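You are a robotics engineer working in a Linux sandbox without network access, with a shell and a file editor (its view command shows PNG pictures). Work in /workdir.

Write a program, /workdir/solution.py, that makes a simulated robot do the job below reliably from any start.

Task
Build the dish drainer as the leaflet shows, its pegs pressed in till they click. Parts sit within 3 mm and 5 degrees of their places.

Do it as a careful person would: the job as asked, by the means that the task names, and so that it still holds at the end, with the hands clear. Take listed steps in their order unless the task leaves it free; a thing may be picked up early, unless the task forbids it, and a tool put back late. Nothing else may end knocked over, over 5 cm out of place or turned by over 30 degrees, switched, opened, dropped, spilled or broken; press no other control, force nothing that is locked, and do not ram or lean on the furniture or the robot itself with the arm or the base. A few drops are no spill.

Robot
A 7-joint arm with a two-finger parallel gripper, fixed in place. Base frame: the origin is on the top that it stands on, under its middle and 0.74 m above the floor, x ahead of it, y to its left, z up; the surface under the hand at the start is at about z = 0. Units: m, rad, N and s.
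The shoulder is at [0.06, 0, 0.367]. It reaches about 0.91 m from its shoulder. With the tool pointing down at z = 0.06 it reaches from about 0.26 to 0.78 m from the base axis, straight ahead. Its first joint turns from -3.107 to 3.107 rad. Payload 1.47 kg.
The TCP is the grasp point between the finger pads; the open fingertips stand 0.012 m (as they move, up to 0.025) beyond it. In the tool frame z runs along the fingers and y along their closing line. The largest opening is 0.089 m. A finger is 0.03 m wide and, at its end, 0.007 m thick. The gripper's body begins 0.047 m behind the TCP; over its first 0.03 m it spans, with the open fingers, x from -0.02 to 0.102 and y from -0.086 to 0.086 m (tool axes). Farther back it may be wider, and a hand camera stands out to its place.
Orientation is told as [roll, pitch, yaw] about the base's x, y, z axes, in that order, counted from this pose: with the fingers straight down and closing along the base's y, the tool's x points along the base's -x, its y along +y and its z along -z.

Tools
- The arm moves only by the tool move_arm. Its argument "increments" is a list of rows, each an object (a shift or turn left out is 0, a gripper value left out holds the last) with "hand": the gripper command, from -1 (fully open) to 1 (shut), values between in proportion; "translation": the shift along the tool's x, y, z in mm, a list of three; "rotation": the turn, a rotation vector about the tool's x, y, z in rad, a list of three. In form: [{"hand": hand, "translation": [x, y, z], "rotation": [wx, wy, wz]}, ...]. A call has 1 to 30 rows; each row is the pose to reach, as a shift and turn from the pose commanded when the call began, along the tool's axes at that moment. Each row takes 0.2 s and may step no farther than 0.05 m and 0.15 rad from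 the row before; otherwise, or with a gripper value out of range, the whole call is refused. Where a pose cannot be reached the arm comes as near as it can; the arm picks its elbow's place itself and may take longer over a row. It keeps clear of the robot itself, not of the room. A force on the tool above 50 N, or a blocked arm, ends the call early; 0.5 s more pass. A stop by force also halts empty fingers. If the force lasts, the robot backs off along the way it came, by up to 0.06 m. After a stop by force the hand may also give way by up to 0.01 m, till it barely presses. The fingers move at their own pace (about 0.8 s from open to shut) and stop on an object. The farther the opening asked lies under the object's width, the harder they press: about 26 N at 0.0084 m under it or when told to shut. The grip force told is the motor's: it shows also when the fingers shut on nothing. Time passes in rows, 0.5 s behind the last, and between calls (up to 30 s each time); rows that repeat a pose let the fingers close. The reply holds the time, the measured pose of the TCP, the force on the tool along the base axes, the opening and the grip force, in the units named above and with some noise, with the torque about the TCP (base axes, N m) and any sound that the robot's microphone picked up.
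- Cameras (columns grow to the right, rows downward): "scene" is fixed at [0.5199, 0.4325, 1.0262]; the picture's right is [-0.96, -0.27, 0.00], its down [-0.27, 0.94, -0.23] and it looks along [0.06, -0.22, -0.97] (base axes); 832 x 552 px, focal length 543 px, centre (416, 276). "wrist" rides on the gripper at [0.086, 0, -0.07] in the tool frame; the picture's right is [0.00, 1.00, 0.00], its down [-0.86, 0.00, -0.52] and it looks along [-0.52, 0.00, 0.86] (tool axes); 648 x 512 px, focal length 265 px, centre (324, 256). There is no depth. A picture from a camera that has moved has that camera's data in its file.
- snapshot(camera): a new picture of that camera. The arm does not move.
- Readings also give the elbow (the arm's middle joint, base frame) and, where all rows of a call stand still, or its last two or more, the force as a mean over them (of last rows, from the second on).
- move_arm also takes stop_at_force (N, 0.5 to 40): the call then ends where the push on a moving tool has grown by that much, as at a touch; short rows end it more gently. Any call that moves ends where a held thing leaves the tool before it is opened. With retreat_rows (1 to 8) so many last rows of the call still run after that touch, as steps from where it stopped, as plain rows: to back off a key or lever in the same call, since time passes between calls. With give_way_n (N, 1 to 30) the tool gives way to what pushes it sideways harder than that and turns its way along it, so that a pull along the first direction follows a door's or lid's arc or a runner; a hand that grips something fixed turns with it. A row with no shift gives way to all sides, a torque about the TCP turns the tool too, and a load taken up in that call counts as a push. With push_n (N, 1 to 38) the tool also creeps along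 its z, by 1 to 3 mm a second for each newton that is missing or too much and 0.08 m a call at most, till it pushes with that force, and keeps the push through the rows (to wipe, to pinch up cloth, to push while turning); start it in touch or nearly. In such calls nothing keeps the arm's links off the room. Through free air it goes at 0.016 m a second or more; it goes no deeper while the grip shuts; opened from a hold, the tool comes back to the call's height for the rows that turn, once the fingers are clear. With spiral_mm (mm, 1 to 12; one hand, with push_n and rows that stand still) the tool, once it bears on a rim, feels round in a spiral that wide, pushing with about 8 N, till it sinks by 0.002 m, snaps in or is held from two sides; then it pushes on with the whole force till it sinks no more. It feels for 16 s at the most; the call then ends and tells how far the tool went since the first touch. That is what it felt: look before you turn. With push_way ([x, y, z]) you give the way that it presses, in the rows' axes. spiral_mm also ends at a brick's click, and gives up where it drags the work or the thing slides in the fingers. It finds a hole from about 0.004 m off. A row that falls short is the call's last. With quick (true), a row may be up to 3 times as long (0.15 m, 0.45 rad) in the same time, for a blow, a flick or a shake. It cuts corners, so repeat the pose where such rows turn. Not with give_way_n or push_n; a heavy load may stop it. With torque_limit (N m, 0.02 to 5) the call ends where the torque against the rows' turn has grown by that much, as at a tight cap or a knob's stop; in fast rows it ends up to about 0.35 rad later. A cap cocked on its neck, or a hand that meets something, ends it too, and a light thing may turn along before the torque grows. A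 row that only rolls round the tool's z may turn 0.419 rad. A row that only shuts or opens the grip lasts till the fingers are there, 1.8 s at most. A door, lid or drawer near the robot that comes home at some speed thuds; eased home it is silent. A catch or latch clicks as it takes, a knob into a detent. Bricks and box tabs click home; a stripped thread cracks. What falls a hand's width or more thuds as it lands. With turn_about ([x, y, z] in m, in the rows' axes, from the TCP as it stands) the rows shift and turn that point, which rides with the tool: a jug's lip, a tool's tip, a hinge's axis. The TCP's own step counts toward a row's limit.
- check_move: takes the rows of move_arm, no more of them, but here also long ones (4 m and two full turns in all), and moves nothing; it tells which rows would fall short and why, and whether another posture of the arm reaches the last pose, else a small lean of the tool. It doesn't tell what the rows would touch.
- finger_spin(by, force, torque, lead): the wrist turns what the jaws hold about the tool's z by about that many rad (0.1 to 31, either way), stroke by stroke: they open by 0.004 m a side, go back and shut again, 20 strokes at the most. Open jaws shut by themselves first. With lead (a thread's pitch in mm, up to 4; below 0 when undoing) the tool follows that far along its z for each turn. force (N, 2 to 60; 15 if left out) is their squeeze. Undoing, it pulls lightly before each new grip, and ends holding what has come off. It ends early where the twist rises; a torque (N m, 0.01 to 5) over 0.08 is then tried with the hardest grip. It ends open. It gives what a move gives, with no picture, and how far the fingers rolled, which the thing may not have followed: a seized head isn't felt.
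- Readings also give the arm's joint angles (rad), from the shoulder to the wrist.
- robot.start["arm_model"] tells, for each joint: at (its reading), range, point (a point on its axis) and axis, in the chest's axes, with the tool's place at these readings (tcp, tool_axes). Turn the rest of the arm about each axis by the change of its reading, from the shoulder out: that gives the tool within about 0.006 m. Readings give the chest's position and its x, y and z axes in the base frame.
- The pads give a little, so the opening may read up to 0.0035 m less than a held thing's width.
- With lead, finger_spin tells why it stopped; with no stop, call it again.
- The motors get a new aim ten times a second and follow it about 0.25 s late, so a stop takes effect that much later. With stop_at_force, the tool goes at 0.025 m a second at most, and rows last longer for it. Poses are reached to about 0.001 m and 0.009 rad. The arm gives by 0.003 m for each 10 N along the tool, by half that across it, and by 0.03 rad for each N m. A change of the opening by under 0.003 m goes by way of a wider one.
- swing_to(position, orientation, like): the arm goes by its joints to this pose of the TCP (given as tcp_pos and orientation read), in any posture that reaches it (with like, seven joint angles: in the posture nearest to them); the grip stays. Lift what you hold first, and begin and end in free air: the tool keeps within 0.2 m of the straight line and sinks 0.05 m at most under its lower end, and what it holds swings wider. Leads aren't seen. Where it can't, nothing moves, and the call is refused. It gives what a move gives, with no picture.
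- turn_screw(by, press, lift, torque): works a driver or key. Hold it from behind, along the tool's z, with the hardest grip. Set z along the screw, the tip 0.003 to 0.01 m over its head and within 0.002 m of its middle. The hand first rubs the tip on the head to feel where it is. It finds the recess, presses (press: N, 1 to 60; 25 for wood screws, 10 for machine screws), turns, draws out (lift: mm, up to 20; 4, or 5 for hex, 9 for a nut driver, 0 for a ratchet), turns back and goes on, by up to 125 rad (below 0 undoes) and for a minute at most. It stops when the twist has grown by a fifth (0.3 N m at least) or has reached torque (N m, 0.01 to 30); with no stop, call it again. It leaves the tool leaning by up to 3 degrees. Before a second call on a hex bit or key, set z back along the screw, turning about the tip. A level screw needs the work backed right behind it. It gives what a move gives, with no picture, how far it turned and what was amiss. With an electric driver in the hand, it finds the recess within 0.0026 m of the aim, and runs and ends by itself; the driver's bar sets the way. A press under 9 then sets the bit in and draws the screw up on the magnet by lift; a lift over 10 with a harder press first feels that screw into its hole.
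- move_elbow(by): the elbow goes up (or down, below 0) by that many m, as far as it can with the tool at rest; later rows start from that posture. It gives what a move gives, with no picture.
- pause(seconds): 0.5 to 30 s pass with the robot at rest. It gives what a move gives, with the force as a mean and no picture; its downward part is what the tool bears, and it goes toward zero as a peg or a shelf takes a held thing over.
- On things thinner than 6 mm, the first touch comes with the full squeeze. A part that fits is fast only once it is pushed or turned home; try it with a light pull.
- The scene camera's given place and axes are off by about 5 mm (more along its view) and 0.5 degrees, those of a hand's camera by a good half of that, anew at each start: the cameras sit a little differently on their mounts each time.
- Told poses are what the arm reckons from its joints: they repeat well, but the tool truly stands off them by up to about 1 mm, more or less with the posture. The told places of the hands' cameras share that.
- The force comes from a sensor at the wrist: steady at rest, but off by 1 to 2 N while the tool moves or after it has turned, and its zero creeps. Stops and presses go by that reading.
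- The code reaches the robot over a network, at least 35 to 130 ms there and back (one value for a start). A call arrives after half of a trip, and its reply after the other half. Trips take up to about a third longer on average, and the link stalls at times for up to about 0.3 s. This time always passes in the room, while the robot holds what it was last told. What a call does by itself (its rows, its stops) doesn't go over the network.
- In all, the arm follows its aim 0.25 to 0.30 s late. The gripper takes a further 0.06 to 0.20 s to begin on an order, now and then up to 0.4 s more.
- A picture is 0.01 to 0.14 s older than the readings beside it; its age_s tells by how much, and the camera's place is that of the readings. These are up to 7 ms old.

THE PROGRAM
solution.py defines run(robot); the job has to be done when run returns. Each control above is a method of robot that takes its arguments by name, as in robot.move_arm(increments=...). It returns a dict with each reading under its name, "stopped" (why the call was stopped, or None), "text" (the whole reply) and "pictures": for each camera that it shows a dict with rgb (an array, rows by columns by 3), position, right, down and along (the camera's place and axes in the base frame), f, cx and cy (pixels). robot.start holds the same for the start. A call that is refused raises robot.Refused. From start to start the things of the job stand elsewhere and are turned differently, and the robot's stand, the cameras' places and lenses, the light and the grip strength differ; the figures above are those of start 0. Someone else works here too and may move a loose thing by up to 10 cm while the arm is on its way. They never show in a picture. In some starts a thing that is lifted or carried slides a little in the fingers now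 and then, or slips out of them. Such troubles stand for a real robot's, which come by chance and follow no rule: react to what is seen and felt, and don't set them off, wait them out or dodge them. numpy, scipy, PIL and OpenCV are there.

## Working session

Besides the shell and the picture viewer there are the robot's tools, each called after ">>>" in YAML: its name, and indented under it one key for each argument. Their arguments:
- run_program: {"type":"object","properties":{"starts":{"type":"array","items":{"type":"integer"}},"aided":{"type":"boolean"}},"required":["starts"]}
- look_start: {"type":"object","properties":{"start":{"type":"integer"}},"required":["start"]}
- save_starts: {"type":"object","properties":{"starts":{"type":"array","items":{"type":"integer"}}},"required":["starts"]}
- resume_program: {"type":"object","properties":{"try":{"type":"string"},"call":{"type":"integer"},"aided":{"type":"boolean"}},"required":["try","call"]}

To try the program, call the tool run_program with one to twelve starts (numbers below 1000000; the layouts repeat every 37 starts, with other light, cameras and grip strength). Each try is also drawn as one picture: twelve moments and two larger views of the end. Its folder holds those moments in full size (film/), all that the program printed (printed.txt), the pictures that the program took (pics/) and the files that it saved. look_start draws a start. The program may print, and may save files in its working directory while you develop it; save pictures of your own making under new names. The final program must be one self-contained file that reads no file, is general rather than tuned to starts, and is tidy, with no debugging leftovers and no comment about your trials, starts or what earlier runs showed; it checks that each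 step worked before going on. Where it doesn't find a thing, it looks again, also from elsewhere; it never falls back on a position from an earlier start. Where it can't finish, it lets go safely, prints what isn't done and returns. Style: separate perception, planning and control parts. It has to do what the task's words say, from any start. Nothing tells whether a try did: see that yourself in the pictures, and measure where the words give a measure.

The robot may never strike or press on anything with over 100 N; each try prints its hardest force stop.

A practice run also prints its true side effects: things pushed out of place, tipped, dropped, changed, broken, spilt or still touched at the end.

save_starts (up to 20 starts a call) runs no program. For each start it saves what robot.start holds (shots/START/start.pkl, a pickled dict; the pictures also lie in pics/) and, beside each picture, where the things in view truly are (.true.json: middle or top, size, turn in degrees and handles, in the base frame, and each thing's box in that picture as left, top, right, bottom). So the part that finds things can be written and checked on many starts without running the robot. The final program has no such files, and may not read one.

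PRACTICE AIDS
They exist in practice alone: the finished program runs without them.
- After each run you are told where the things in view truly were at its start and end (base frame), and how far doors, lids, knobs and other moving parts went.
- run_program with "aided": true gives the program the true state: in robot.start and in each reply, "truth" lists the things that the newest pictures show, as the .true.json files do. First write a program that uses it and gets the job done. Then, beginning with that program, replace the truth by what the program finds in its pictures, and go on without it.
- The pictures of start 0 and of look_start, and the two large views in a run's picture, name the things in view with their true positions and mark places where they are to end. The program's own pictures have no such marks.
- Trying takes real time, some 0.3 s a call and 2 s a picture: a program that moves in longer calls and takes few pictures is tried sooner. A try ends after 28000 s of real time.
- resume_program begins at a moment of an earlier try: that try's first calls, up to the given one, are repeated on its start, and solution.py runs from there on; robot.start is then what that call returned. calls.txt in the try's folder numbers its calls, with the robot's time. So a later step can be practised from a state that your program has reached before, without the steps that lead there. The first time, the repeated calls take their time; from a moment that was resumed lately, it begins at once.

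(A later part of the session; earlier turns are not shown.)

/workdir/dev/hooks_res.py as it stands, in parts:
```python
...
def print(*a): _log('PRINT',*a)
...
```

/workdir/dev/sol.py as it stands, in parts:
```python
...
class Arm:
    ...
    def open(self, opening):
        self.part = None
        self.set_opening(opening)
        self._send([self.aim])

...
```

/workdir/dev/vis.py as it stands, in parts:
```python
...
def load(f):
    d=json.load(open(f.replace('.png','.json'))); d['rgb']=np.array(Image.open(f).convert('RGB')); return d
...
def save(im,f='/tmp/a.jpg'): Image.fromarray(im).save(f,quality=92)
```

View /tmp/m1003.png

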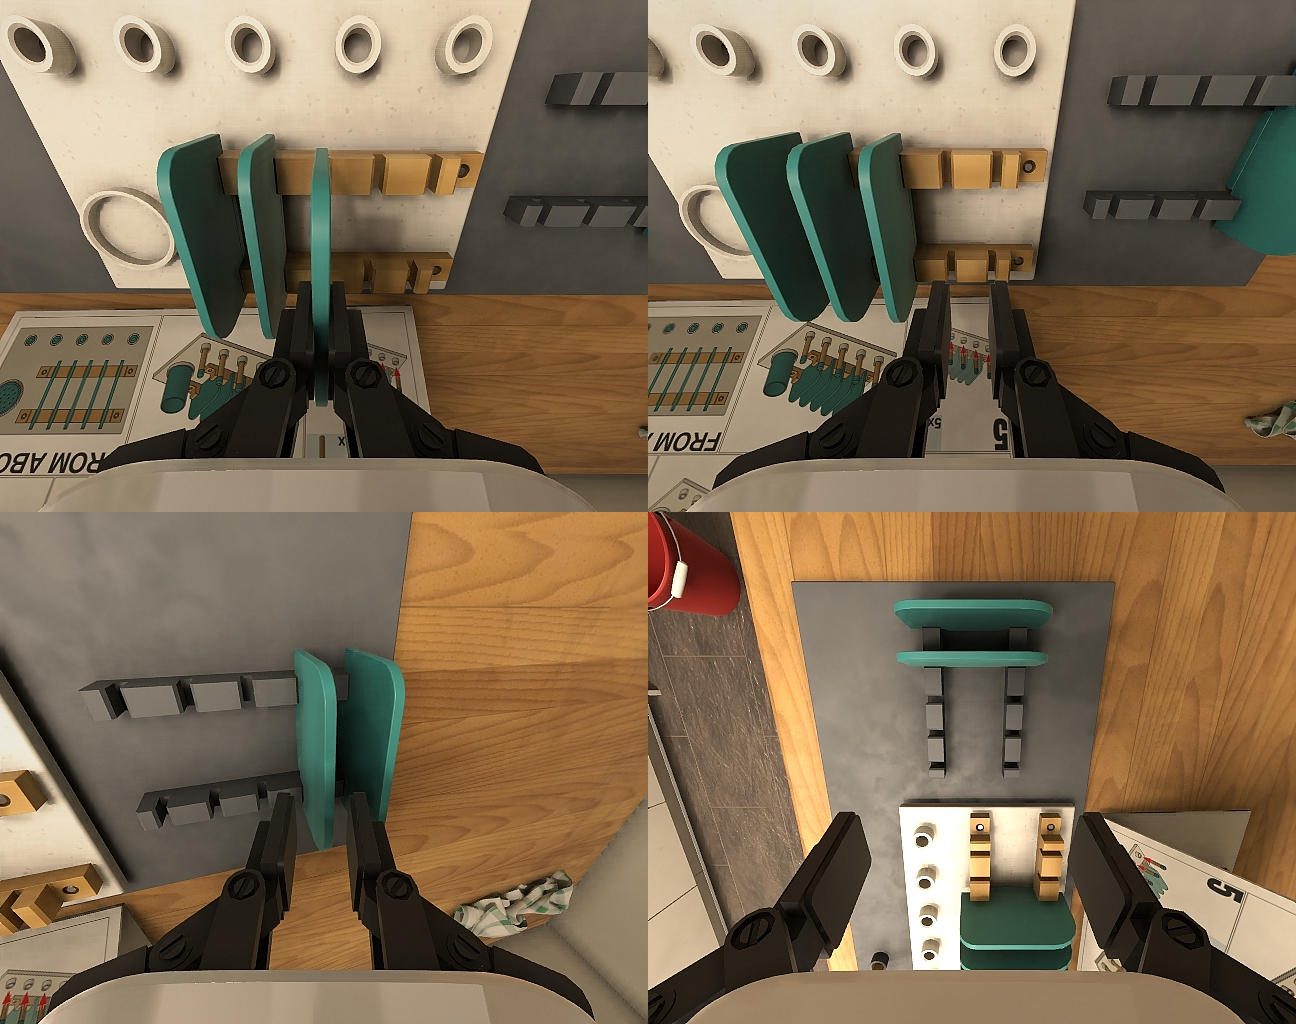

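>>> run_program:
  starts: [1009,1010,1011,1012,1013,1014,1015,1016]
  aided: false

```text
start 1009: the program ran to its end; ended at 411 s after 282 calls; force stops 0; side effects: none; picture: runs/038_start1009/film.png
truly, at the start (base frame, m): slotted rail middle [0.33, 0.03, 0.022], turned -90.0 degrees; slotted rail middle [0.272, 0.03, 0.022], turned -90.0 degrees; plate fin middle [0.87, 0.045, 0.048], turned -180.0 degrees; plate fin middle [0.836, 0.045, 0.048], turned -180.0 degrees; plate fin middle [0.802, 0.045, 0.048], turned -180.0 degrees; plate fin middle [0.768, 0.045, 0.048], turned -180.0 degrees; plate fin middle [0.734, 0.045, 0.048], turned -180.0 degrees; cutlery pot middle [0.198, 0.005, 0.056], turned -180.0 degrees; cup peg middle [0.43, 0.182, 0.054], turned -180.0 degrees; cup peg middle [0.372, 0.182, 0.054], turned -180.0 degrees; cup peg middle [0.314, 0.182, 0.054], turned -180.0 degrees; cup peg middle [0.256, 0.182, 0.054], turned -180.0 degrees; cup peg middle [0.198, 0.182, 0.054], turned -180.0 degrees; drainer base middle [0.53, 0.03, 0.024], turned -180.0 degrees; grey work board middle [0.53, 0.065, 0.016], turned -180.0 degrees
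truly, at the end (base frame, m): slotted rail middle [0.57, -0.042, 0.037], turned -180.0 degrees; slotted rail middle [0.57, 0.039, 0.037], turned 0.0 degrees; plate fin middle [0.638, -0.001, 0.066], turned -180.0 degrees; plate fin middle [0.604, -0.001, 0.066], turned -180.0 degrees; plate fin middle [0.57, -0.001, 0.066], turned -180.0 degrees; plate fin middle [0.536, -0.001, 0.066], turned -180.0 degrees; plate fin middle [0.502, -0.001, 0.066], turned -180.0 degrees; cutlery pot middle [0.421, -0.01, 0.071], turned 135.0 degrees; cup peg middle [0.646, 0.104, 0.069], turned 165.0 degrees; cup peg middle [0.589, 0.104, 0.069], turned 164.0 degrees; cup peg middle [0.53, 0.104, 0.069], turned 164.0 degrees; cup peg middle [0.473, 0.104, 0.069], turned 151.0 degrees; cup peg middle [0.415, 0.104, 0.069], turned 136.0 degrees; drainer base middle [0.53, 0.03, 0.024], turned -180.0 degrees; grey work board middle [0.53, 0.065, 0.016], turned -180.0 degrees; dish drainer leaflet middle [0.611, -0.279, 0.133], turned 167.0 degrees
The drainer is built.

start 1010: the program ran to its end; ended at 1351 s after 740 calls; force stops 0; side effects: none; picture: runs/038_start1010/film.png
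truly, at the start (base frame, m): slotted rail middle [0.33, 0.03, 0.022], turned -90.0 degrees; slotted rail middle [0.272, 0.03, 0.022], turned -90.0 degrees; plate fin middle [0.87, 0.045, 0.048], turned -180.0 degrees; plate fin middle [0.836, 0.045, 0.048], turned -180.0 degrees; plate fin middle [0.802, 0.045, 0.048], turned -180.0 degrees; plate fin middle [0.768, 0.045, 0.048], turned -180.0 degrees; plate fin middle [0.734, 0.045, 0.048], turned -180.0 degrees; cutlery pot middle [0.198, 0.005, 0.056], turned -180.0 degrees; cup peg middle [0.43, 0.182, 0.054], turned -180.0 degrees; cup peg middle [0.372, 0.182, 0.054], turned -180.0 degrees; cup peg middle [0.314, 0.182, 0.054], turned -180.0 degrees; cup peg middle [0.256, 0.182, 0.054], turned -180.0 degrees; cup peg middle [0.198, 0.182, 0.054], turned -180.0 degrees; drainer base middle [0.53, 0.03, 0.024], turned -180.0 degrees; grey work board middle [0.53, 0.065, 0.016], turned -180.0 degrees; dish drainer leaflet middle [0.655, -0.23, 0.133], turned 178.0 degrees
truly, at the end (base frame, m): slotted rail middle [0.567, -0.042, 0.037], turned 180.0 degrees; slotted rail middle [0.567, 0.038, 0.037], turned 0.0 degrees; plate fin middle [0.635, -0.002, 0.066], turned 180.0 degrees; plate fin middle [0.567, -0.002, 0.066], turned 180.0 degrees; plate fin middle [0.533, -0.002, 0.066], turned 180.0 degrees; plate fin middle [0.499, -0.002, 0.066], turned 180.0 degrees; plate fin middle [0.601, -0.002, 0.066], turned 180.0 degrees; cutlery pot middle [0.417, -0.01, 0.071], turned 135.0 degrees; cup peg middle [0.644, 0.103, 0.069], turned 164.0 degrees; cup peg middle [0.586, 0.103, 0.07], turned 164.0 degrees; cup peg middle [0.528, 0.103, 0.069], turned 164.0 degrees; cup peg middle [0.47, 0.104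, 0.069], turned 135.0 degrees; cup peg middle [0.412, 0.104, 0.069], turned 136.0 degrees; drainer base middle [0.527, 0.029, 0.024], turned 180.0 degrees; grey work board middle [0.528, 0.065, 0.016], turned 180.0 degrees; dish drainer leaflet middle [0.655, -0.23, 0.133], turned 178.0 degrees
Looking again: the fin doesn't go in.
Looking again: the rail doesn't look seated.
Looking again: the arm fell short of its aim.
Looking again: the fin slipped out of the fingers.
Looking again: the fin slipped out of the fingers.
Looking again: the fingers didn't close on the fin.
Looking again: the fingers didn't close on the fin.
Looking again: the fingers didn't close on the fin.
The drainer is built.

start 1011: the program ran to its end; ended at 415 s after 279 calls; force stops 0; side effects: none; picture: runs/038_start1011/film.png
truly, at the start (base frame, m): slotted rail middle [0.33, -0.02, 0.022], turned -90.0 degrees; slotted rail middle [0.272, -0.02, 0.022], turned -90.0 degrees; plate fin middle [0.87, -0.005, 0.048], turned -180.0 degrees; plate fin middle [0.836, -0.005, 0.048], turned -180.0 degrees; plate fin middle [0.802, -0.005, 0.048], turned -180.0 degrees; plate fin middle [0.768, -0.005, 0.048], turned -180.0 degrees; plate fin middle [0.734, -0.005, 0.048], turned -180.0 degrees; cup peg middle [0.43, 0.132, 0.054], turned -180.0 degrees; cup peg middle [0.372, 0.132, 0.054], turned -180.0 degrees; cup peg middle [0.314, 0.132, 0.054], turned -180.0 degrees; cup peg middle [0.256, 0.132, 0.054], turned -180.0 degrees; cup peg middle [0.198, 0.132, 0.054], turned -180.0 degrees; grey work board middle [0.53, 0.015, 0.016], turned -180.0 degrees; drainer base middle [0.53, -0.02, 0.024], turned -180.0 degrees
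truly, at the end (base frame, m): slotted rail middle [0.571, -0.092, 0.037], turned 0.0 degrees; slotted rail middle [0.571, -0.011, 0.037], turned 0.0 degrees; plate fin middle [0.639, -0.052, 0.066], turned 180.0 degrees; plate fin middle [0.605, -0.052, 0.066], turned -180.0 degrees; plate fin middle [0.571, -0.051, 0.066], turned 180.0 degrees; plate fin middle [0.537, -0.051, 0.066], turned 180.0 degrees; plate fin middle [0.503, -0.051, 0.066], turned 180.0 degrees; cutlery pot middle [0.421, -0.06, 0.071], turned 150.0 degrees; cup peg middle [0.646, 0.054, 0.069], turned 166.0 degrees; cup peg middle [0.588, 0.054, 0.069], turned 149.0 degrees; cup peg middle [0.53, 0.054, 0.069], turned 149.0 degrees; cup peg middle [0.473, 0.054, 0.069], turned 149.0 degrees; cup peg middle [0.415, 0.054, 0.069], turned 149.0 degrees; drainer base middle [0.53, -0.02, 0.024], turned -180.0 degrees; grey work board middle [0.53, 0.015, 0.016], turned -180.0 degrees; dish drainer leaflet middle [0.595, -0.306, 0.133], turned -172.0 degrees
The drainer is built.

start 1012: the program ran to its end; ended at 415 s after 279 calls; force stops 0; side effects: none; picture: runs/038_start1012/film.png
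truly, at the start (base frame, m): slotted rail middle [0.33, -0.02, 0.022], turned -90.0 degrees; slotted rail middle [0.272, -0.02, 0.022], turned -90.0 degrees; plate fin middle [0.87, -0.005, 0.048], turned -180.0 degrees; plate fin middle [0.836, -0.005, 0.048], turned -180.0 degrees; plate fin middle [0.802, -0.005, 0.048], turned -180.0 degrees; plate fin middle [0.768, -0.005, 0.048], turned -180.0 degrees; plate fin middle [0.734, -0.005, 0.048], turned -180.0 degrees; cutlery pot middle [0.198, -0.045, 0.056], turned -180.0 degrees; cup peg middle [0.43, 0.132, 0.054], turned -180.0 degrees; cup peg middle [0.372, 0.132, 0.054], turned -180.0 degrees; cup peg middle [0.314, 0.132, 0.054], turned -180.0 degrees; cup peg middle [0.256, 0.132, 0.054], turned -180.0 degrees; cup peg middle [0.198, 0.132, 0.054], turned -180.0 degrees; drainer base middle [0.53, -0.02, 0.024], turned -180.0 degrees; grey work board middle [0.53, 0.015, 0.016], turned -180.0 degrees
truly, at the end (base frame, m): slotted rail middle [0.57, -0.092, 0.037], turned 0.0 degrees; slotted rail middle [0.571, -0.012, 0.037], turned 0.0 degrees; plate fin middle [0.638, -0.052, 0.066], turned 180.0 degrees; plate fin middle [0.604, -0.053, 0.066], turned 180.0 degrees; plate fin middle [0.57, -0.052, 0.066], turned 180.0 degrees; plate fin middle [0.536, -0.052, 0.066], turned 180.0 degrees; plate fin middle [0.502, -0.052, 0.066], turned 180.0 degrees; cutlery pot middle [0.421, -0.06, 0.071], turned 149.0 degrees; cup peg middle [0.646, 0.054, 0.069], turned 166.0 degrees; cup peg middle [0.588, 0.054, 0.069], turned 149.0 degrees; cup peg middle [0.53, 0.054, 0.069], turned 149.0 degrees; cup peg middle [0.473, 0.054, 0.069], turned 149.0 degrees; cup peg middle [0.415, 0.054, 0.069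], turned 150.0 degrees; drainer base middle [0.53, -0.02, 0.024], turned 180.0 degrees; grey work board middle [0.53, 0.015, 0.016], turned -180.0 degrees; dish drainer leaflet middle [0.53, -0.305, 0.133], turned 179.0 degrees
The drainer is built.

start 1013: the program ran to its end; ended at 456 s after 308 calls; force stops 0; side effects: none; picture: runs/038_start1013/film.png
truly, at the start (base frame, m): slotted rail middle [0.33, 0.08, 0.022], turned -90.0 degrees; slotted rail middle [0.272, 0.08, 0.022], turned -90.0 degrees; plate fin middle [0.87, 0.095, 0.048], turned -180.0 degrees; plate fin middle [0.836, 0.095, 0.048], turned -180.0 degrees; plate fin middle [0.802, 0.095, 0.048], turned -180.0 degrees; plate fin middle [0.768, 0.095, 0.048], turned -180.0 degrees; plate fin middle [0.734, 0.095, 0.048], turned -180.0 degrees; cutlery pot middle [0.198, 0.055, 0.056], turned -180.0 degrees; cup peg middle [0.43, 0.232, 0.054], turned -180.0 degrees; cup peg middle [0.372, 0.232, 0.054], turned -180.0 degrees; cup peg middle [0.314, 0.232, 0.054], turned -180.0 degrees; cup peg middle [0.256, 0.232, 0.054], turned -180.0 degrees; cup peg middle [0.198, 0.232, 0.054], turned -180.0 degrees; dish drainer leaflet middle [0.49, -0.172, 0.133], turned 178.0 degrees; drainer base middle [0.53, 0.08, 0.024], turned -180.0 degrees
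truly, at the end (base frame, m): slotted rail middle [0.57, 0.008, 0.037], turned 180.0 degrees; slotted rail middle [0.57, 0.089, 0.037], turned 0.0 degrees; plate fin middle [0.639, 0.049, 0.066], turned 180.0 degrees; plate fin middle [0.604, 0.049, 0.066], turned 180.0 degrees; plate fin middle [0.571, 0.049, 0.066], turned 180.0 degrees; plate fin middle [0.537, 0.049, 0.066], turned 180.0 degrees; plate fin middle [0.503, 0.049, 0.066], turned 180.0 degrees; cutlery pot middle [0.421, 0.04, 0.071], turned 120.0 degrees; cup peg middle [0.646, 0.154, 0.069], turned 164.0 degrees; cup peg middle [0.589, 0.154, 0.07], turned 165.0 degrees; cup peg middle [0.53, 0.154, 0.069], turned 150.0 degrees; cup peg middle [0.473, 0.154, 0.069], turned 150.0 degrees; cup peg middle [0.415, 0.155, 0.069], turned 153.0 degrees; drainer base middle [0.53, 0.08, 0.024], turned -180.0 degrees; grey work board middle [0.53, 0.115, 0.016], turned -180.0 degrees; dish drainer leaflet middle [0.49, -0.172, 0.133], turned 178.0 degrees
Looking again: the rail is not where it was.
The drainer is built.

start 1014: the program ran to its end; ended at 416 s after 290 calls; force stops 0; side effects: none; picture: runs/038_start1014/film.png
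truly, at the start (base frame, m): slotted rail middle [0.496, 0.306, 0.014], turned 171.0 degrees; slotted rail middle [0.272, 0.08, 0.022], turned -90.0 degrees; plate fin middle [0.87, 0.095, 0.048], turned -180.0 degrees; plate fin middle [0.836, 0.095, 0.048], turned -180.0 degrees; plate fin middle [0.802, 0.095, 0.048], turned -180.0 degrees; plate fin middle [0.768, 0.095, 0.048], turned -180.0 degrees; plate fin middle [0.734, 0.095, 0.048], turned -180.0 degrees; cutlery pot middle [0.198, 0.055, 0.056], turned -180.0 degrees; cup peg middle [0.43, 0.232, 0.054], turned -180.0 degrees; cup peg middle [0.372, 0.232, 0.054], turned -180.0 degrees; cup peg middle [0.314, 0.232, 0.054], turned -180.0 degrees; cup peg middle [0.256, 0.232, 0.054], turned -180.0 degrees; cup peg middle [0.198, 0.232, 0.054], turned -180.0 degrees; grey work board middle [0.53, 0.115, 0.016], turned -180.0 degrees; drainer base middle [0.53, 0.08, 0.024], turned -180.0 degrees
truly, at the end (base frame, m): slotted rail middle [0.57, 0.008, 0.037], turned -180.0 degrees; slotted rail middle [0.57, 0.089, 0.037], turned -180.0 degrees; plate fin middle [0.638, 0.049, 0.066], turned -180.0 degrees; plate fin middle [0.604, 0.049, 0.066], turned -180.0 degrees; plate fin middle [0.57, 0.049, 0.066], turned -180.0 degrees; plate fin middle [0.536, 0.049, 0.066], turned -180.0 degrees; plate fin middle [0.502, 0.049, 0.066], turned -180.0 degrees; cutlery pot middle [0.42, 0.04, 0.071], turned 121.0 degrees; cup peg middle [0.646, 0.154, 0.07], turned 164.0 degrees; cup peg middle [0.588, 0.154, 0.07], turned 165.0 degrees; cup peg middle [0.53, 0.154, 0.069], turned 150.0 degrees; cup peg middle [0.472, 0.154, 0.069], turned 150.0 degrees; cup peg middle [0.415, 0.155, 0.069], turned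 151.0 degrees; drainer base middle [0.53, 0.08, 0.024], turned 180.0 degrees; grey work board middle [0.53, 0.115, 0.016], turned 180.0 degrees; dish drainer leaflet middle [0.53, -0.24, 0.133], turned 180.0 degrees
The drainer is built.

start 1015: the program ran to its end; ended at 409 s after 272 calls; force stops 0; side effects: none; picture: runs/038_start1015/film.png
truly, at the start (base frame, m): slotted rail middle [0.33, 0.03, 0.022], turned -90.0 degrees; slotted rail middle [0.272, 0.03, 0.022], turned -90.0 degrees; plate fin middle [0.87, 0.045, 0.048], turned -180.0 degrees; plate fin middle [0.836, 0.045, 0.048], turned -180.0 degrees; plate fin middle [0.802, 0.045, 0.048], turned -180.0 degrees; plate fin middle [0.768, 0.045, 0.048], turned -180.0 degrees; plate fin middle [0.734, 0.045, 0.048], turned -180.0 degrees; cutlery pot middle [0.198, 0.005, 0.056], turned -180.0 degrees; cup peg middle [0.43, 0.182, 0.054], turned -180.0 degrees; cup peg middle [0.372, 0.182, 0.054], turned -180.0 degrees; cup peg middle [0.314, 0.182, 0.054], turned -180.0 degrees; cup peg middle [0.256, 0.182, 0.054], turned -180.0 degrees; cup peg middle [0.198, 0.182, 0.054], turned -180.0 degrees; dish drainer leaflet middle [0.633, -0.281, 0.133], turned -167.0 degrees; drainer base middle [0.53, 0.03, 0.024], turned -180.0 degrees; grey work board middle [0.53, 0.065, 0.016], turned -180.0 degrees
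truly, at the end (base frame, m): slotted rail middle [0.57, -0.042, 0.037], turned -180.0 degrees; slotted rail middle [0.57, 0.039, 0.037], turned 0.0 degrees; plate fin middle [0.639, -0.001, 0.066], turned -180.0 degrees; plate fin middle [0.604, -0.001, 0.066], turned -180.0 degrees; plate fin middle [0.57, -0.001, 0.066], turned -180.0 degrees; plate fin middle [0.537, -0.001, 0.066], turned -180.0 degrees; plate fin middle [0.503, -0.001, 0.066], turned -180.0 degrees; cutlery pot middle [0.421, -0.011, 0.071], turned 135.0 degrees; cup peg middle [0.646, 0.104, 0.069], turned 165.0 degrees; cup peg middle [0.588, 0.104, 0.069], turned 164.0 degrees; cup peg middle [0.53, 0.104, 0.069], turned 163.0 degrees; cup peg middle [0.473, 0.104, 0.069], turned 151.0 degrees; cup peg middle [0.415, 0.104, 0.069], turned 138.0 degrees; drainer base middle [0.53, 0.03, 0.024], turned -180.0 degrees; grey work board middle [0.53, 0.065, 0.016], turned -180.0 degrees; dish drainer leaflet middle [0.633, -0.281, 0.133], turned -167.0 degrees
The drainer is built.

start 1016: the program ran to its end; ended at 400 s after 287 calls; force stops 0; side effects: none; picture: runs/038_start1016/film.png
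truly, at the start (base frame, m): slotted rail middle [0.33, 0.03, 0.022], turned -90.0 degrees; slotted rail middle [0.273, -0.024, 0.022], turned 100.0 degrees; plate fin middle [0.87, 0.045, 0.048], turned -180.0 degrees; plate fin middle [0.836, 0.045, 0.048], turned -180.0 degrees; plate fin middle [0.802, 0.045, 0.048], turned -180.0 degrees; plate fin middle [0.768, 0.045, 0.048], turned -180.0 degrees; plate fin middle [0.734, 0.045, 0.048], turned -180.0 degrees; cutlery pot middle [0.198, 0.005, 0.056], turned -180.0 degrees; cup peg middle [0.43, 0.182, 0.054], turned -180.0 degrees; cup peg middle [0.372, 0.182, 0.054], turned -180.0 degrees; cup peg middle [0.314, 0.182, 0.054], turned -180.0 degrees; cup peg middle [0.256, 0.182, 0.054], turned -180.0 degrees; cup peg middle [0.198, 0.182, 0.054], turned -180.0 degrees; dish drainer leaflet middle [0.581, -0.272, 0.133], turned 171.0 degrees; drainer base middle [0.53, 0.03, 0.024], turned -180.0 degrees; grey work board middle [0.53, 0.065, 0.016], turned -180.0 degrees
truly, at the end (base frame, m): slotted rail middle [0.57, -0.042, 0.037], turned -180.0 degrees; slotted rail middle [0.57, 0.039, 0.037], turned 0.0 degrees; plate fin middle [0.638, -0.001, 0.066], turned -180.0 degrees; plate fin middle [0.604, -0.001, 0.066], turned -180.0 degrees; plate fin middle [0.57, -0.001, 0.066], turned -180.0 degrees; plate fin middle [0.536, -0.001, 0.066], turned -180.0 degrees; plate fin middle [0.502, -0.001, 0.066], turned -180.0 degrees; cutlery pot middle [0.421, -0.01, 0.071], turned 135.0 degrees; cup peg middle [0.646, 0.104, 0.07], turned 164.0 degrees; cup peg middle [0.589, 0.104, 0.069], turned 164.0 degrees; cup peg middle [0.53, 0.104, 0.069], turned 164.0 degrees; cup peg middle [0.472,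 0.104, 0.069], turned 150.0 degrees; cup peg middle [0.415, 0.104, 0.069], turned 136.0 degrees; drainer base middle [0.53, 0.03, 0.024], turned 180.0 degrees; grey work board middle [0.53, 0.065, 0.016], turned -180.0 degrees; dish drainer leaflet middle [0.581, -0.272, 0.133], turned 171.0 degrees
The drainer is built.
```

View /workdir/runs/038_start1010/film.png

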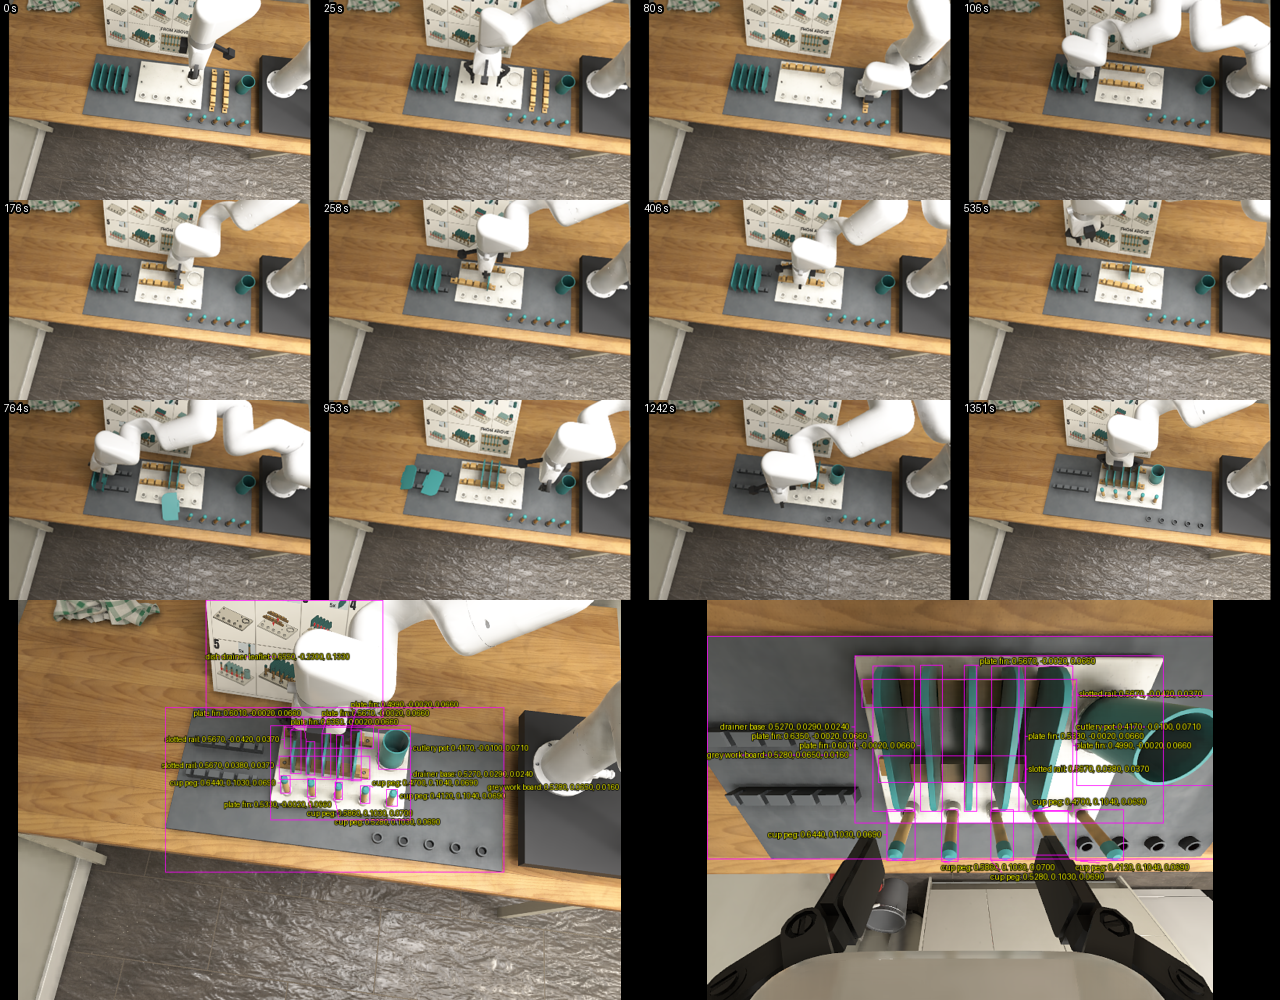

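```bash
cd /workdir/runs/038_start1010; ls film; python3 - <<'E'
import glob,json,re
L=[l.split() for l in open('calls.txt')]
snaps=[(int(l[0]),l[1]) for l in L if l[3]=='snapshot']
ps=sorted(glob.glob('pics/*_wrist.json'))[1:]
print(len(snaps),len(ps))
for (c,t),p in list(zip(snaps,ps))[:75]:
    j=json.load(open(p)); print(c,t,p[5:8],[round(x,3) for x in j['position']],end=' | ')
E
```

```text
00_0s.png
01_25s.png
02_80s.png
03_106s.png
04_176s.png
05_258s.png
06_406s.png
07_535s.png
08_764s.png
09_953s.png
10_1242s.png
11_1351s.png
172 172
3 4.6 003 [0.666, 0.05, 0.41] | 6 8.8 007 [0.816, 0.052, 0.297] | 9 12.4 011 [0.729, -0.024, 0.257] | 11 14.2 013 [0.528, -0.025, 0.289] | 14 17.0 016 [0.359, -0.034, 0.308] | 16 19.6 019 [0.425, 0.063, 0.308] | 18 22.1 021 [0.359, 0.229, 0.308] | 21 24.9 025 [0.549, 0.129, 0.289] | 24 28.9 028 [0.635, 0.033, 0.268] | 28 51.3 033 [0.331, 0.117, 0.148] | 34 62.4 041 [0.656, -0.04, 0.159] | 41 70.2 049 [0.657, 0.007, 0.176] | 45 76.0 054 [0.288, -0.022, 0.147] | 51 87.6 062 [0.622, 0.039, 0.16] | 58 96.5 070 [0.623, 0.088, 0.176] | 61 102.6 074 [0.734, 0.132, 0.198] | 67 112.4 082 [0.502, 0.085, 0.209] | 73 118.6 089 [0.5, 0.085, 0.209] | 82 143.6 099 [0.498, 0.083, 0.204] | 94 170.6 113 [0.501, 0.083, 0.205] | 109 205.3 131 [0.817, 0.051, 0.3] | 112 208.9 134 [0.73, -0.026, 0.261] | 114 210.8 136 [0.529, -0.026, 0.292] | 117 213.4 139 [0.359, -0.035, 0.312] | 119 216.1 141 [0.426, 0.061, 0.312] | 121 218.5 144 [0.359, 0.228, 0.312] | 124 222.2 147 [0.549, 0.128, 0.293] | 127 227.0 150 [0.636, 0.031, 0.272] | 131 260.7 155 [0.719, 0.044, 0.178] | 142 278.6 167 [0.816, 0.051, 0.301] | 145 282.8 170 [0.73, -0.025, 0.262] | 147 284.8 172 [0.53, -0.026, 0.294] | 150 287.5 175 [0.359, -0.035, 0.312] | 152 290.2 178 [0.426, 0.061, 0.312] |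 154 293.4 180 [0.36, 0.228, 0.312] | 157 297.9 183 [0.549, 0.128, 0.293] | 160 302.0 186 [0.636, 0.031, 0.272] | 163 335.3 190 [0.802, 0.171, 0.305] | 165 338.8 192 [0.702, 0.278, 0.292] | 167 342.5 194 [0.587, 0.23, 0.293] | 170 344.9 197 [0.39, 0.281, 0.311] | 173 348.2 200 [0.411, -0.059, 0.391] | 176 352.9 204 [0.743, -0.093, 0.376] | 180 389.3 209 [0.757, 0.175, 0.148] | 186 398.8 215 [0.655, 0.04, 0.159] | 192 405.8 222 [0.655, 0.039, 0.161] | 201 428.2 232 [0.664, 0.096, 0.182] | 206 435.7 237 [0.817, 0.051, 0.301] | 209 440.2 240 [0.73, -0.026, 0.261] | 211 442.1 242 [0.53, -0.027, 0.293] | 214 444.8 245 [0.359, -0.035, 0.312] | 216 447.5 247 [0.426, 0.061, 0.313] | 218 450.0 250 [0.36, 0.227, 0.311] | 221 452.8 253 [0.55, 0.127, 0.293] | 224 456.9 256 [0.636, 0.031, 0.272] | 227 487.1 260 [0.802, 0.171, 0.306] | 229 489.8 262 [0.703, 0.277, 0.291] | 231 492.7 264 [0.585, 0.23, 0.293] | 234 495.8 267 [0.392, 0.281, 0.312] | 237 499.7 270 [0.411, -0.059, 0.391] | 240 503.7 273 [0.743, -0.094, 0.377] | 244 538.8 278 [0.656, 0.04, 0.163] | 250 545.9 284 [0.657, 0.039, 0.168] | 258 555.2 292 [0.657, 0.089, 0.184] | 261 560.3 295 [0.768, 0.131, 0.199] | 274 584.3 309 [0.817, 0.051, 0.301] | 277 588.0 312 [0.73, -0.025, 0.261] | 279 589.8 314 [0.529, -0.026, 0.292] | 282 592.5 317 [0.36, -0.035, 0.312] | 284 595.1 320 [0.426, 0.061, 0.312] | 286 597.6 322 [0.36, 0.228, 0.312] | 289 602.0 325 [0.55, 0.128, 0.293] | 292 606.1 328 [0.636, 0.03, 0.273] | 295 639.5 332 [0.8, 0.17, 0.306] | 297 643.0 334 [0.699, 0.277, 0.291] | 
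```

```bash
cd /workdir/runs/038_start1010; sed -n 58,110p calls.txt | tr '\n' ';'; python3 - <<'E'
from PIL import Image
fs=['070','074','082','089','099','113']
ims=[Image.open(f'pics/{f}_wrist.png') for f in fs]
w,h=ims[0].size
m=Image.new('RGB',(3*w,2*h))
for i,im in enumerate(ims): m.paste(im,((i%3)*w,(i//3)*h))
m.save('/tmp/m1010.png')
E
sed -n 1,400p /workdir/src/28_scene.py
```

```text
58 96.5 s snapshot;59 99.8 s move_arm;60 102.5 s swing_to;61 102.6 s snapshot;62 103.7 s move_arm;63 105.9 s move_arm;64 107.1 s move_arm;65 108.9 s move_arm;66 112.4 s move_arm;67 112.4 s snapshot;68 113.4 s move_arm;69 115.0 s move_arm;70 116.2 s move_arm;71 117.2 s move_arm;72 118.6 s move_arm;73 118.6 s snapshot;74 119.6 s move_arm;75 121.2 s move_arm;76 122.4 s move_arm;77 139.6 s move_arm;78 140.5 s move_arm;79 141.9 s move_arm;80 142.7 s move_arm;81 143.5 s move_arm;82 143.6 s snapshot;83 144.7 s move_arm;84 145.5 s move_arm;85 146.2 s move_arm;86 147.0 s move_arm;87 148.2 s move_arm;88 149.4 s move_arm;89 166.6 s move_arm;90 167.5 s move_arm;91 169.0 s move_arm;92 169.7 s move_arm;93 170.5 s move_arm;94 170.6 s snapshot;95 171.6 s move_arm;96 172.4 s move_arm;97 173.2 s move_arm;98 173.9 s move_arm;99 175.1 s move_arm;100 176.3 s move_arm;101 193.5 s move_arm;102 194.5 s move_arm;103 196.7 s move_arm;104 197.7 s move_arm;105 198.9 s move_arm;106 201.3 s move_arm;107 202.7 s move_arm;108 205.2 s swing_to;109 205.3 s snapshot;110 208.0 s swing_to;def refit(body, views, others, leeway, random):
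    """Fits a body that may be some way off its guess, and tells how well it then matches."""
    changes = random.normal(size=(600, 6)) @ leeway.T * 1.5
    rotations = turn(changes[:, 3:]) @ body.pose[:3, :3]
    places = body.middle + changes[:, :3] + rotations @ (body.shape.spots[0] - body.shape.middle)
    guesses = Guesses(body.shape, places, rotations)
    guesses = guesses.leaders(guesses.scores(views, 120), 3, 4 * MM)
    trials = [Body(body.shape, body.pose)] + [guesses.body(i) for i in range(len(guesses.places))]
    scores = []
    for trial in trials:
        fit(trial, views, others, leeway, 5)
        scores.append(likeness(trial, views, others))
    best = int(np.argmax(scores + np.eye(len(trials))[0] * 0.05))
    body.pose = trials[best].pose
    return scores[best]


def refit_held(part, view, others, random):
    """Fits a part in the hand. It may have slid down between the pads, and turned about their line."""
    axes = view.tool[:3, :3]
    downward = unit(axes[:, 1] * axes[2, 1] - Z)
    if part.shape is FIN and abs(part.pose[:3, 0] @ axes[:, 1]) > 0.9:
        part.pose = shifted(part.pose, slide_seen_edge_on(part, view, downward) * downward)
        return fit(part, [view], others, freedom((0.7, 0.6, 0.5), (1.5, 0.5, 0.5), axes))
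    for widening in (1, 2.5):
        trials = [Body(part.shape, shifted(part.pose, slide * MM * downward)) for slide in (0, 6, 12, 18)]
        scores = [refit(trial, [view], others, freedom((2, 0.6, 3), (0.8, 4, 0.8), axes) * widening, random) for trial in trials]
        if max(scores) > Scene.LIKELY:
            best = np.argmax(scores - np.array([np.linalg.norm(trial.middle - part.middle) for trial in trials]) / 0.4)
            part.pose = nearest_twin(part.shape, trials[best].pose, part.pose)
            break


def slide_seen_edge_on(fin, view, downward):
    """How far a fin has slid: its rim shows between the fingers, out to where the teal ends or an edge cuts it."""
    slides = np.arange(22, -6, -0.5) * MM
    rim = apply(fin.pose, FIN.edges[:, :3] * [0, 1, 1])
    pixels = view.project(rim + slides[:, None, None] * downward)[0]
    ends = pixels[np.arange(len(slides)), pixels[..., 1].argmax(axis=1)]
    cells = view.cells(ends[:, None] + np.array([[-1, 0], [0, 0], [1, 0]]))
    teal, tensor = view.colour(TEAL, cells).mean(axis=1), view.tensor.reshape(-1, 3)[cells].mean(axis=1)
    on_rim = np.convolve(teal, np.ones(7) / 7)[:len(teal)] > 0.6
    over = np.flatnonzero(on_rim & (teal < 0.4) | (-tensor[:, 0] > (0.1 * tensor[:, 2]) ** 2))
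    return slides[over[0]] - 1 * MM if len(over) else 0.0


def flipped(body, axis):
    """The body turned half round one of its own axes."""
    return Body(body.shape, body.pose @ turned(np.eye(4), turn(axis * math.pi), body.shape.middle))


def lookalikes(body):
    """Poses that share most of their edges with this one."""
    def moved(original, *shifts):
        return [Body(body.shape, original.pose @ frame(shift * MM)) for shift in shifts]

    if body.shape is FIN:
        return (moved(body, -20 * Y, -9 * Y, 9 * Y, 20 * Y, -5 * X, 5 * X) + [flipped(body, X), flipped(body, Y)]
                + moved(flipped(body, Z), -20 * Y, -9 * Y, 0 * Y, 9 * Y, 20 * Y))
    if body.shape is RAIL:
        rolls = [(90, 14), (180, 14), (270, 14), (180, 6)]
        return moved(body, -34 * X, 34 * X) + [Body(RAIL, body.pose @ turned(np.eye(4), turn(X * roll * DEG), Z * height * MM))
                                               for roll, height in rolls]
    return [flipped(body, X)] if body.shape is POT else []


def near_misses(body):
    """Poses that differ from this one only at the ends: a fin the wrong way round, a rail off by a slot."""
    return [flipped(body, Z)] if body.shape is FIN else lookalikes(body)[:2] if body.shape is RAIL else []


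class Scene:
    """All that the robot knows of the work place."""

    PLAIN, CLEAR, SURE, LIKELY = 0.66, 0.58, 0.5, 0.36
    LOOSE = freedom(3, 4)

    def __init__(self):
        self.mount = Mount()
        self.random = np.random.default_rng(0)
        self.base = None
        self.parts, self.holders = [], []

    @property
    def level(self):
        """The height of the board under the base."""
        return self.base.pose[2, 3] - BASE_THICKNESS * MM

    @property
    def table(self):
        return self.level - BOARD_THICKNESS

    def over_board(self, place):
        return BOARD_SPAN[0] < apply(inverse(self.base.pose), place)[1] < BOARD_SPAN[1]

    def others(self, body=None):
        return [other for other in [self.base, *self.parts, *self.holders] if other is not body]

    def obstacles(self, body=None):
        return np.concatenate([other.skin() for other in self.others(body)])

    def seat_pose(self, seat):
        return self.base.pose @ seat.pose

    def sits_in(self, part, seat, shift=2.6 * MM, angle=4.2 * DEG):
        """No part can sink below its seat, so what a fit tells of that counts only half."""
        off, tilt = misfit(part, self.seat_pose(seat))
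        off[2] = max(off[2], off[2] / 2)
        return part.shape is seat.shape and np.linalg.norm(off) < shift and tilt < angle

    def open_seats(self, shape):
        return [seat for seat in SEATS if seat.shape is shape and not any(self.sits_in(p, seat) for p in self.parts)]

    def loose_parts(self, shape):
        return [part for part in self.parts if part.shape is shape and not any(self.sits_in(part, s) for s in SEATS)]

    def missing(self, shape):
        return STEPS[shape] - sum(part.shape is shape for part in self.parts)

    def stopovers(self, shape):
        """Where a part can be left to be gripped anew, best first. On top of the comb, a finger gets under a fin."""
        slots = [inverse(self.base.pose) @ holder.pose for holder in self.holders if holder.shape is COMB and shape is FIN]
        slots.sort(key=lambda slot: np.linalg.norm(slot[:2, 3]))
        across = [on_comb(slot, tilt * DEG, face) for slot in slots[1:3][::-1] for tilt in (0, 9, 16) for face in (-1, 1)]
        return across + STOPOVERS[shape]

    def search_base(self, views):
        """The base, wherever it stands in the views, or None."""
        guesses = shortlist(resting_guesses(BASE, np.eye(3), BOARD_THICKNESS, views, []), views, 6)
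        bodies = [guesses.body(i) for i in range(len(guesses.places))]
        for body in bodies:
            fit(body, views, [], freedom((10, 10, 5), (0, 0, 5)), 12)
        bodies += [Body(BASE, body.pose @ frame(rotation=turn(Z * math.pi))) for body in bodies]
        scores = [likeness(body, views, []) for body in bodies]
        return bodies[int(np.argmax(scores))] if scores and max(scores) > (self.LIKELY if self.parts else self.SURE) else None

    def calibrate(self, views):
        """Fits the base and the camera's mount together, to views from several sides."""
        for reach in (14, 3):
            fit(self.base, views, self.others(self.base), freedom((5, 5, 5), (0, 0, 2)), reach, self.mount)
        return likeness(self.base, views, self.others(self.base)) > self.SURE

    def follow_board(self, views, held=None):
        """Finds the base in fresh views. Its board is loose, and all that stands on it goes along.

        The base is judged by its edges alone, as the arm's shadow may lie on it.
        """
        def refitted(pose, leeway):
            base, change = Body(BASE, pose), pose @ inverse(self.base.pose)
            others = [body if body is held else Body(body.shape, change @ body.pose) for body in self.others(self.base)]
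            refit(base, views, others, leeway, self.random)
            return edge_support(base, views, others), base.pose

        near, far = freedom((1.5, 1.5, 0.5), (0, 0, 0.25)), freedom((7, 7, 0.5), (0, 0, 1))
        options = [refitted(self.base.pose, near)]
        if options[0][0] < self.SURE:
            starts = [shifted(self.base.pose, np.array([x, y, 0]) * MM) for x in (0, -22, 22, -44, 44) for y in (0, -22, 22)]
            starts += [base.pose for base in [self.search_base(views)]
                       if base and np.linalg.norm(base.middle - self.base.middle) < 0.13]
            options += [refitted(refitted(pose, far)[1], near) for pose in starts]
        score, pose = max(options, key=lambda option: option[0] + 0.15 * (option is options[0]))
        if score < self.LIKELY:
            return False
        change = pose @ inverse(self.base.pose)
        for body in self.others(held):
            body.pose = squared_up(change @ body.pose)
        return True

    def recheck(self, views, least):
        """Refits the known parts to fresh views; takes out those that match less well than that, and returns them."""
        doubtful = []
        for part in list(self.parts):
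            fit(part, views, self.others(part), self.LOOSE, 4)
            if self.settle(part, views, near_misses) < least:
                self.parts.remove(part)
                doubtful.append(part)
        return doubtful

    def confirm(self, part, views, leeway):
        """Refits a part to close views; tells whether it shows about where it is thought to be."""
        known, before = self.others(part), part.pose
        score = refit(part, views, known, leeway, self.random)
        part.pose = nearest_twin(part.shape, part.pose, before)
        if np.linalg.norm(misfit(part, before)[0]) > 5 * MM:
            return False
        return score > max([self.LIKELY] + [likeness(rival, views, known) - 0.03 for rival in near_misses(part)])

    def is_sunk(self, body):
        """Whether a pose is impossible, as it reaches well into the base or the table."""
        skin = body.skin()
        in_slab = box_distance(BASE.boxes[:1], apply(inverse(self.base.pose), skin)) < -5 * MM
        return (in_slab | (skin[:, 2] < self.table - 6 * MM)).mean() > 0.02

    def settle(self, part, views, rivals):
        """Moves a part on to rival poses while they match better, favouring those that stand upright; tells its match."""
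        known = self.others(part)
        for _ in range(4):
            trials = rivals(part)
            for trial in trials:
                fit(trial, views, known, self.LOOSE, 4)
            trials = [part] + [trial for trial in trials if not self.is_sunk(trial)]
            scores = [likeness(trial, views, known) for trial in trials]
            best = np.argmax([score + 0.06 * trial.pose[2, 2] + 0.02 * (trial is part) for score, trial in zip(scores, trials)])
            part.pose, score = trials[best].pose, scores[best]
            if best == 0:
                break
        if 1 * DEG < angle_between(part.pose[:3, 2], Z) < 25 * DEG:
            top = apply(part.pose, Z * part.shape.bounds[0, 1, 2])
            upright = Body(part.shape, turned(part.pose, turn_between(part.pose[:3, 2], Z), top))
            fit(upright, views, known, freedom(3, (0.2, 0.2, 2)), 4)
            if likeness(upright, views, known) > score - 0.04:
                part.pose = upright.pose
        return score

    def _adopt(self, bodies, views, least=SURE):
        """Takes the best matches among the bodies as parts, those in front before those they hide."""
        found = []
        while bodies and self.missing(bodies[0].shape):
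            known = self.others()
            for body in bodies:
                if not found or np.linalg.norm(body.middle - found[-1].middle) < 0.06:
                    fit(body, views, known, self.LOOSE, 5)
            bodies = [body for body in bodies if not self.is_sunk(body) and not any(map(body.overlaps, self.parts))]
            scores = [likeness(body, views, known) for body in bodies]
            if not bodies or max(scores) < least:
                break
            found.append(bodies.pop(int(np.argmax(scores))))
            self.parts.append(found[-1])
        for part in found:
            self.settle(part, views, lookalikes)

    def _candidates(self, guesses, views):
        guesses = shortlist(guesses, views, self.missing(guesses.shape) * 2 + 4).polished(views, self.random)
        return [guesses.body(i) for i in range(len(guesses.places))]

    def _resting(self, shape, rests, levels, views):
        return [body for level, rest in itertools.product(levels, rests)
                for body in self._candidates(resting_guesses(shape, rest, level, views, self.others()), views)]

    def find_parts(self, views, doubtful=(), least=SURE):
        """Searches for missing parts: in their seats and upright on the board first, then however they may lie,
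        and last of all where they were."""
        shapes = (PEG, POT, FIN, RAIL)
        for shape in filter(self.missing, shapes):
            self._adopt([Body(shape, self.seat_pose(seat)) for seat in self.open_seats(shape)], views)
        for shape in filter(self.missing, shapes):
            self._adopt(self._resting(shape, [np.eye(3)], [self.level], views), views)
        for shape in filter(self.missing, shapes):
            bodies = self._resting(shape, shape.rests, (self.level, self.table, self.base.pose[2, 3]), views)
            for bar in (self.PLAIN, self.CLEAR, least):
                self._adopt(bodies, views, bar)
                if self.missing(shape) and bar > least:
                    bodies += self._candidates(strewn_guesses(shape, self.table, views, self.others(), self.random), views)
        for part in doubtful:
            self._adopt([part], views, self.LIKELY)

    def note_holders(self):
        """Fins and pegs that stand upright on the board stand in holders, which stay when they go."""
        for part in self.parts:
            if part.shape in HOLDERS and part.pose[2, 2] > 0.98 and part.skin()[:, 2].min() < self.level + 5 * MM:
                if not any(np.linalg.norm(holder.pose[:3, 3] - part.pose[:3, 3]) < 12 * MM for holder in self.holders):
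                    self.holders.append(Body(HOLDERS[part.shape], part.pose))
```

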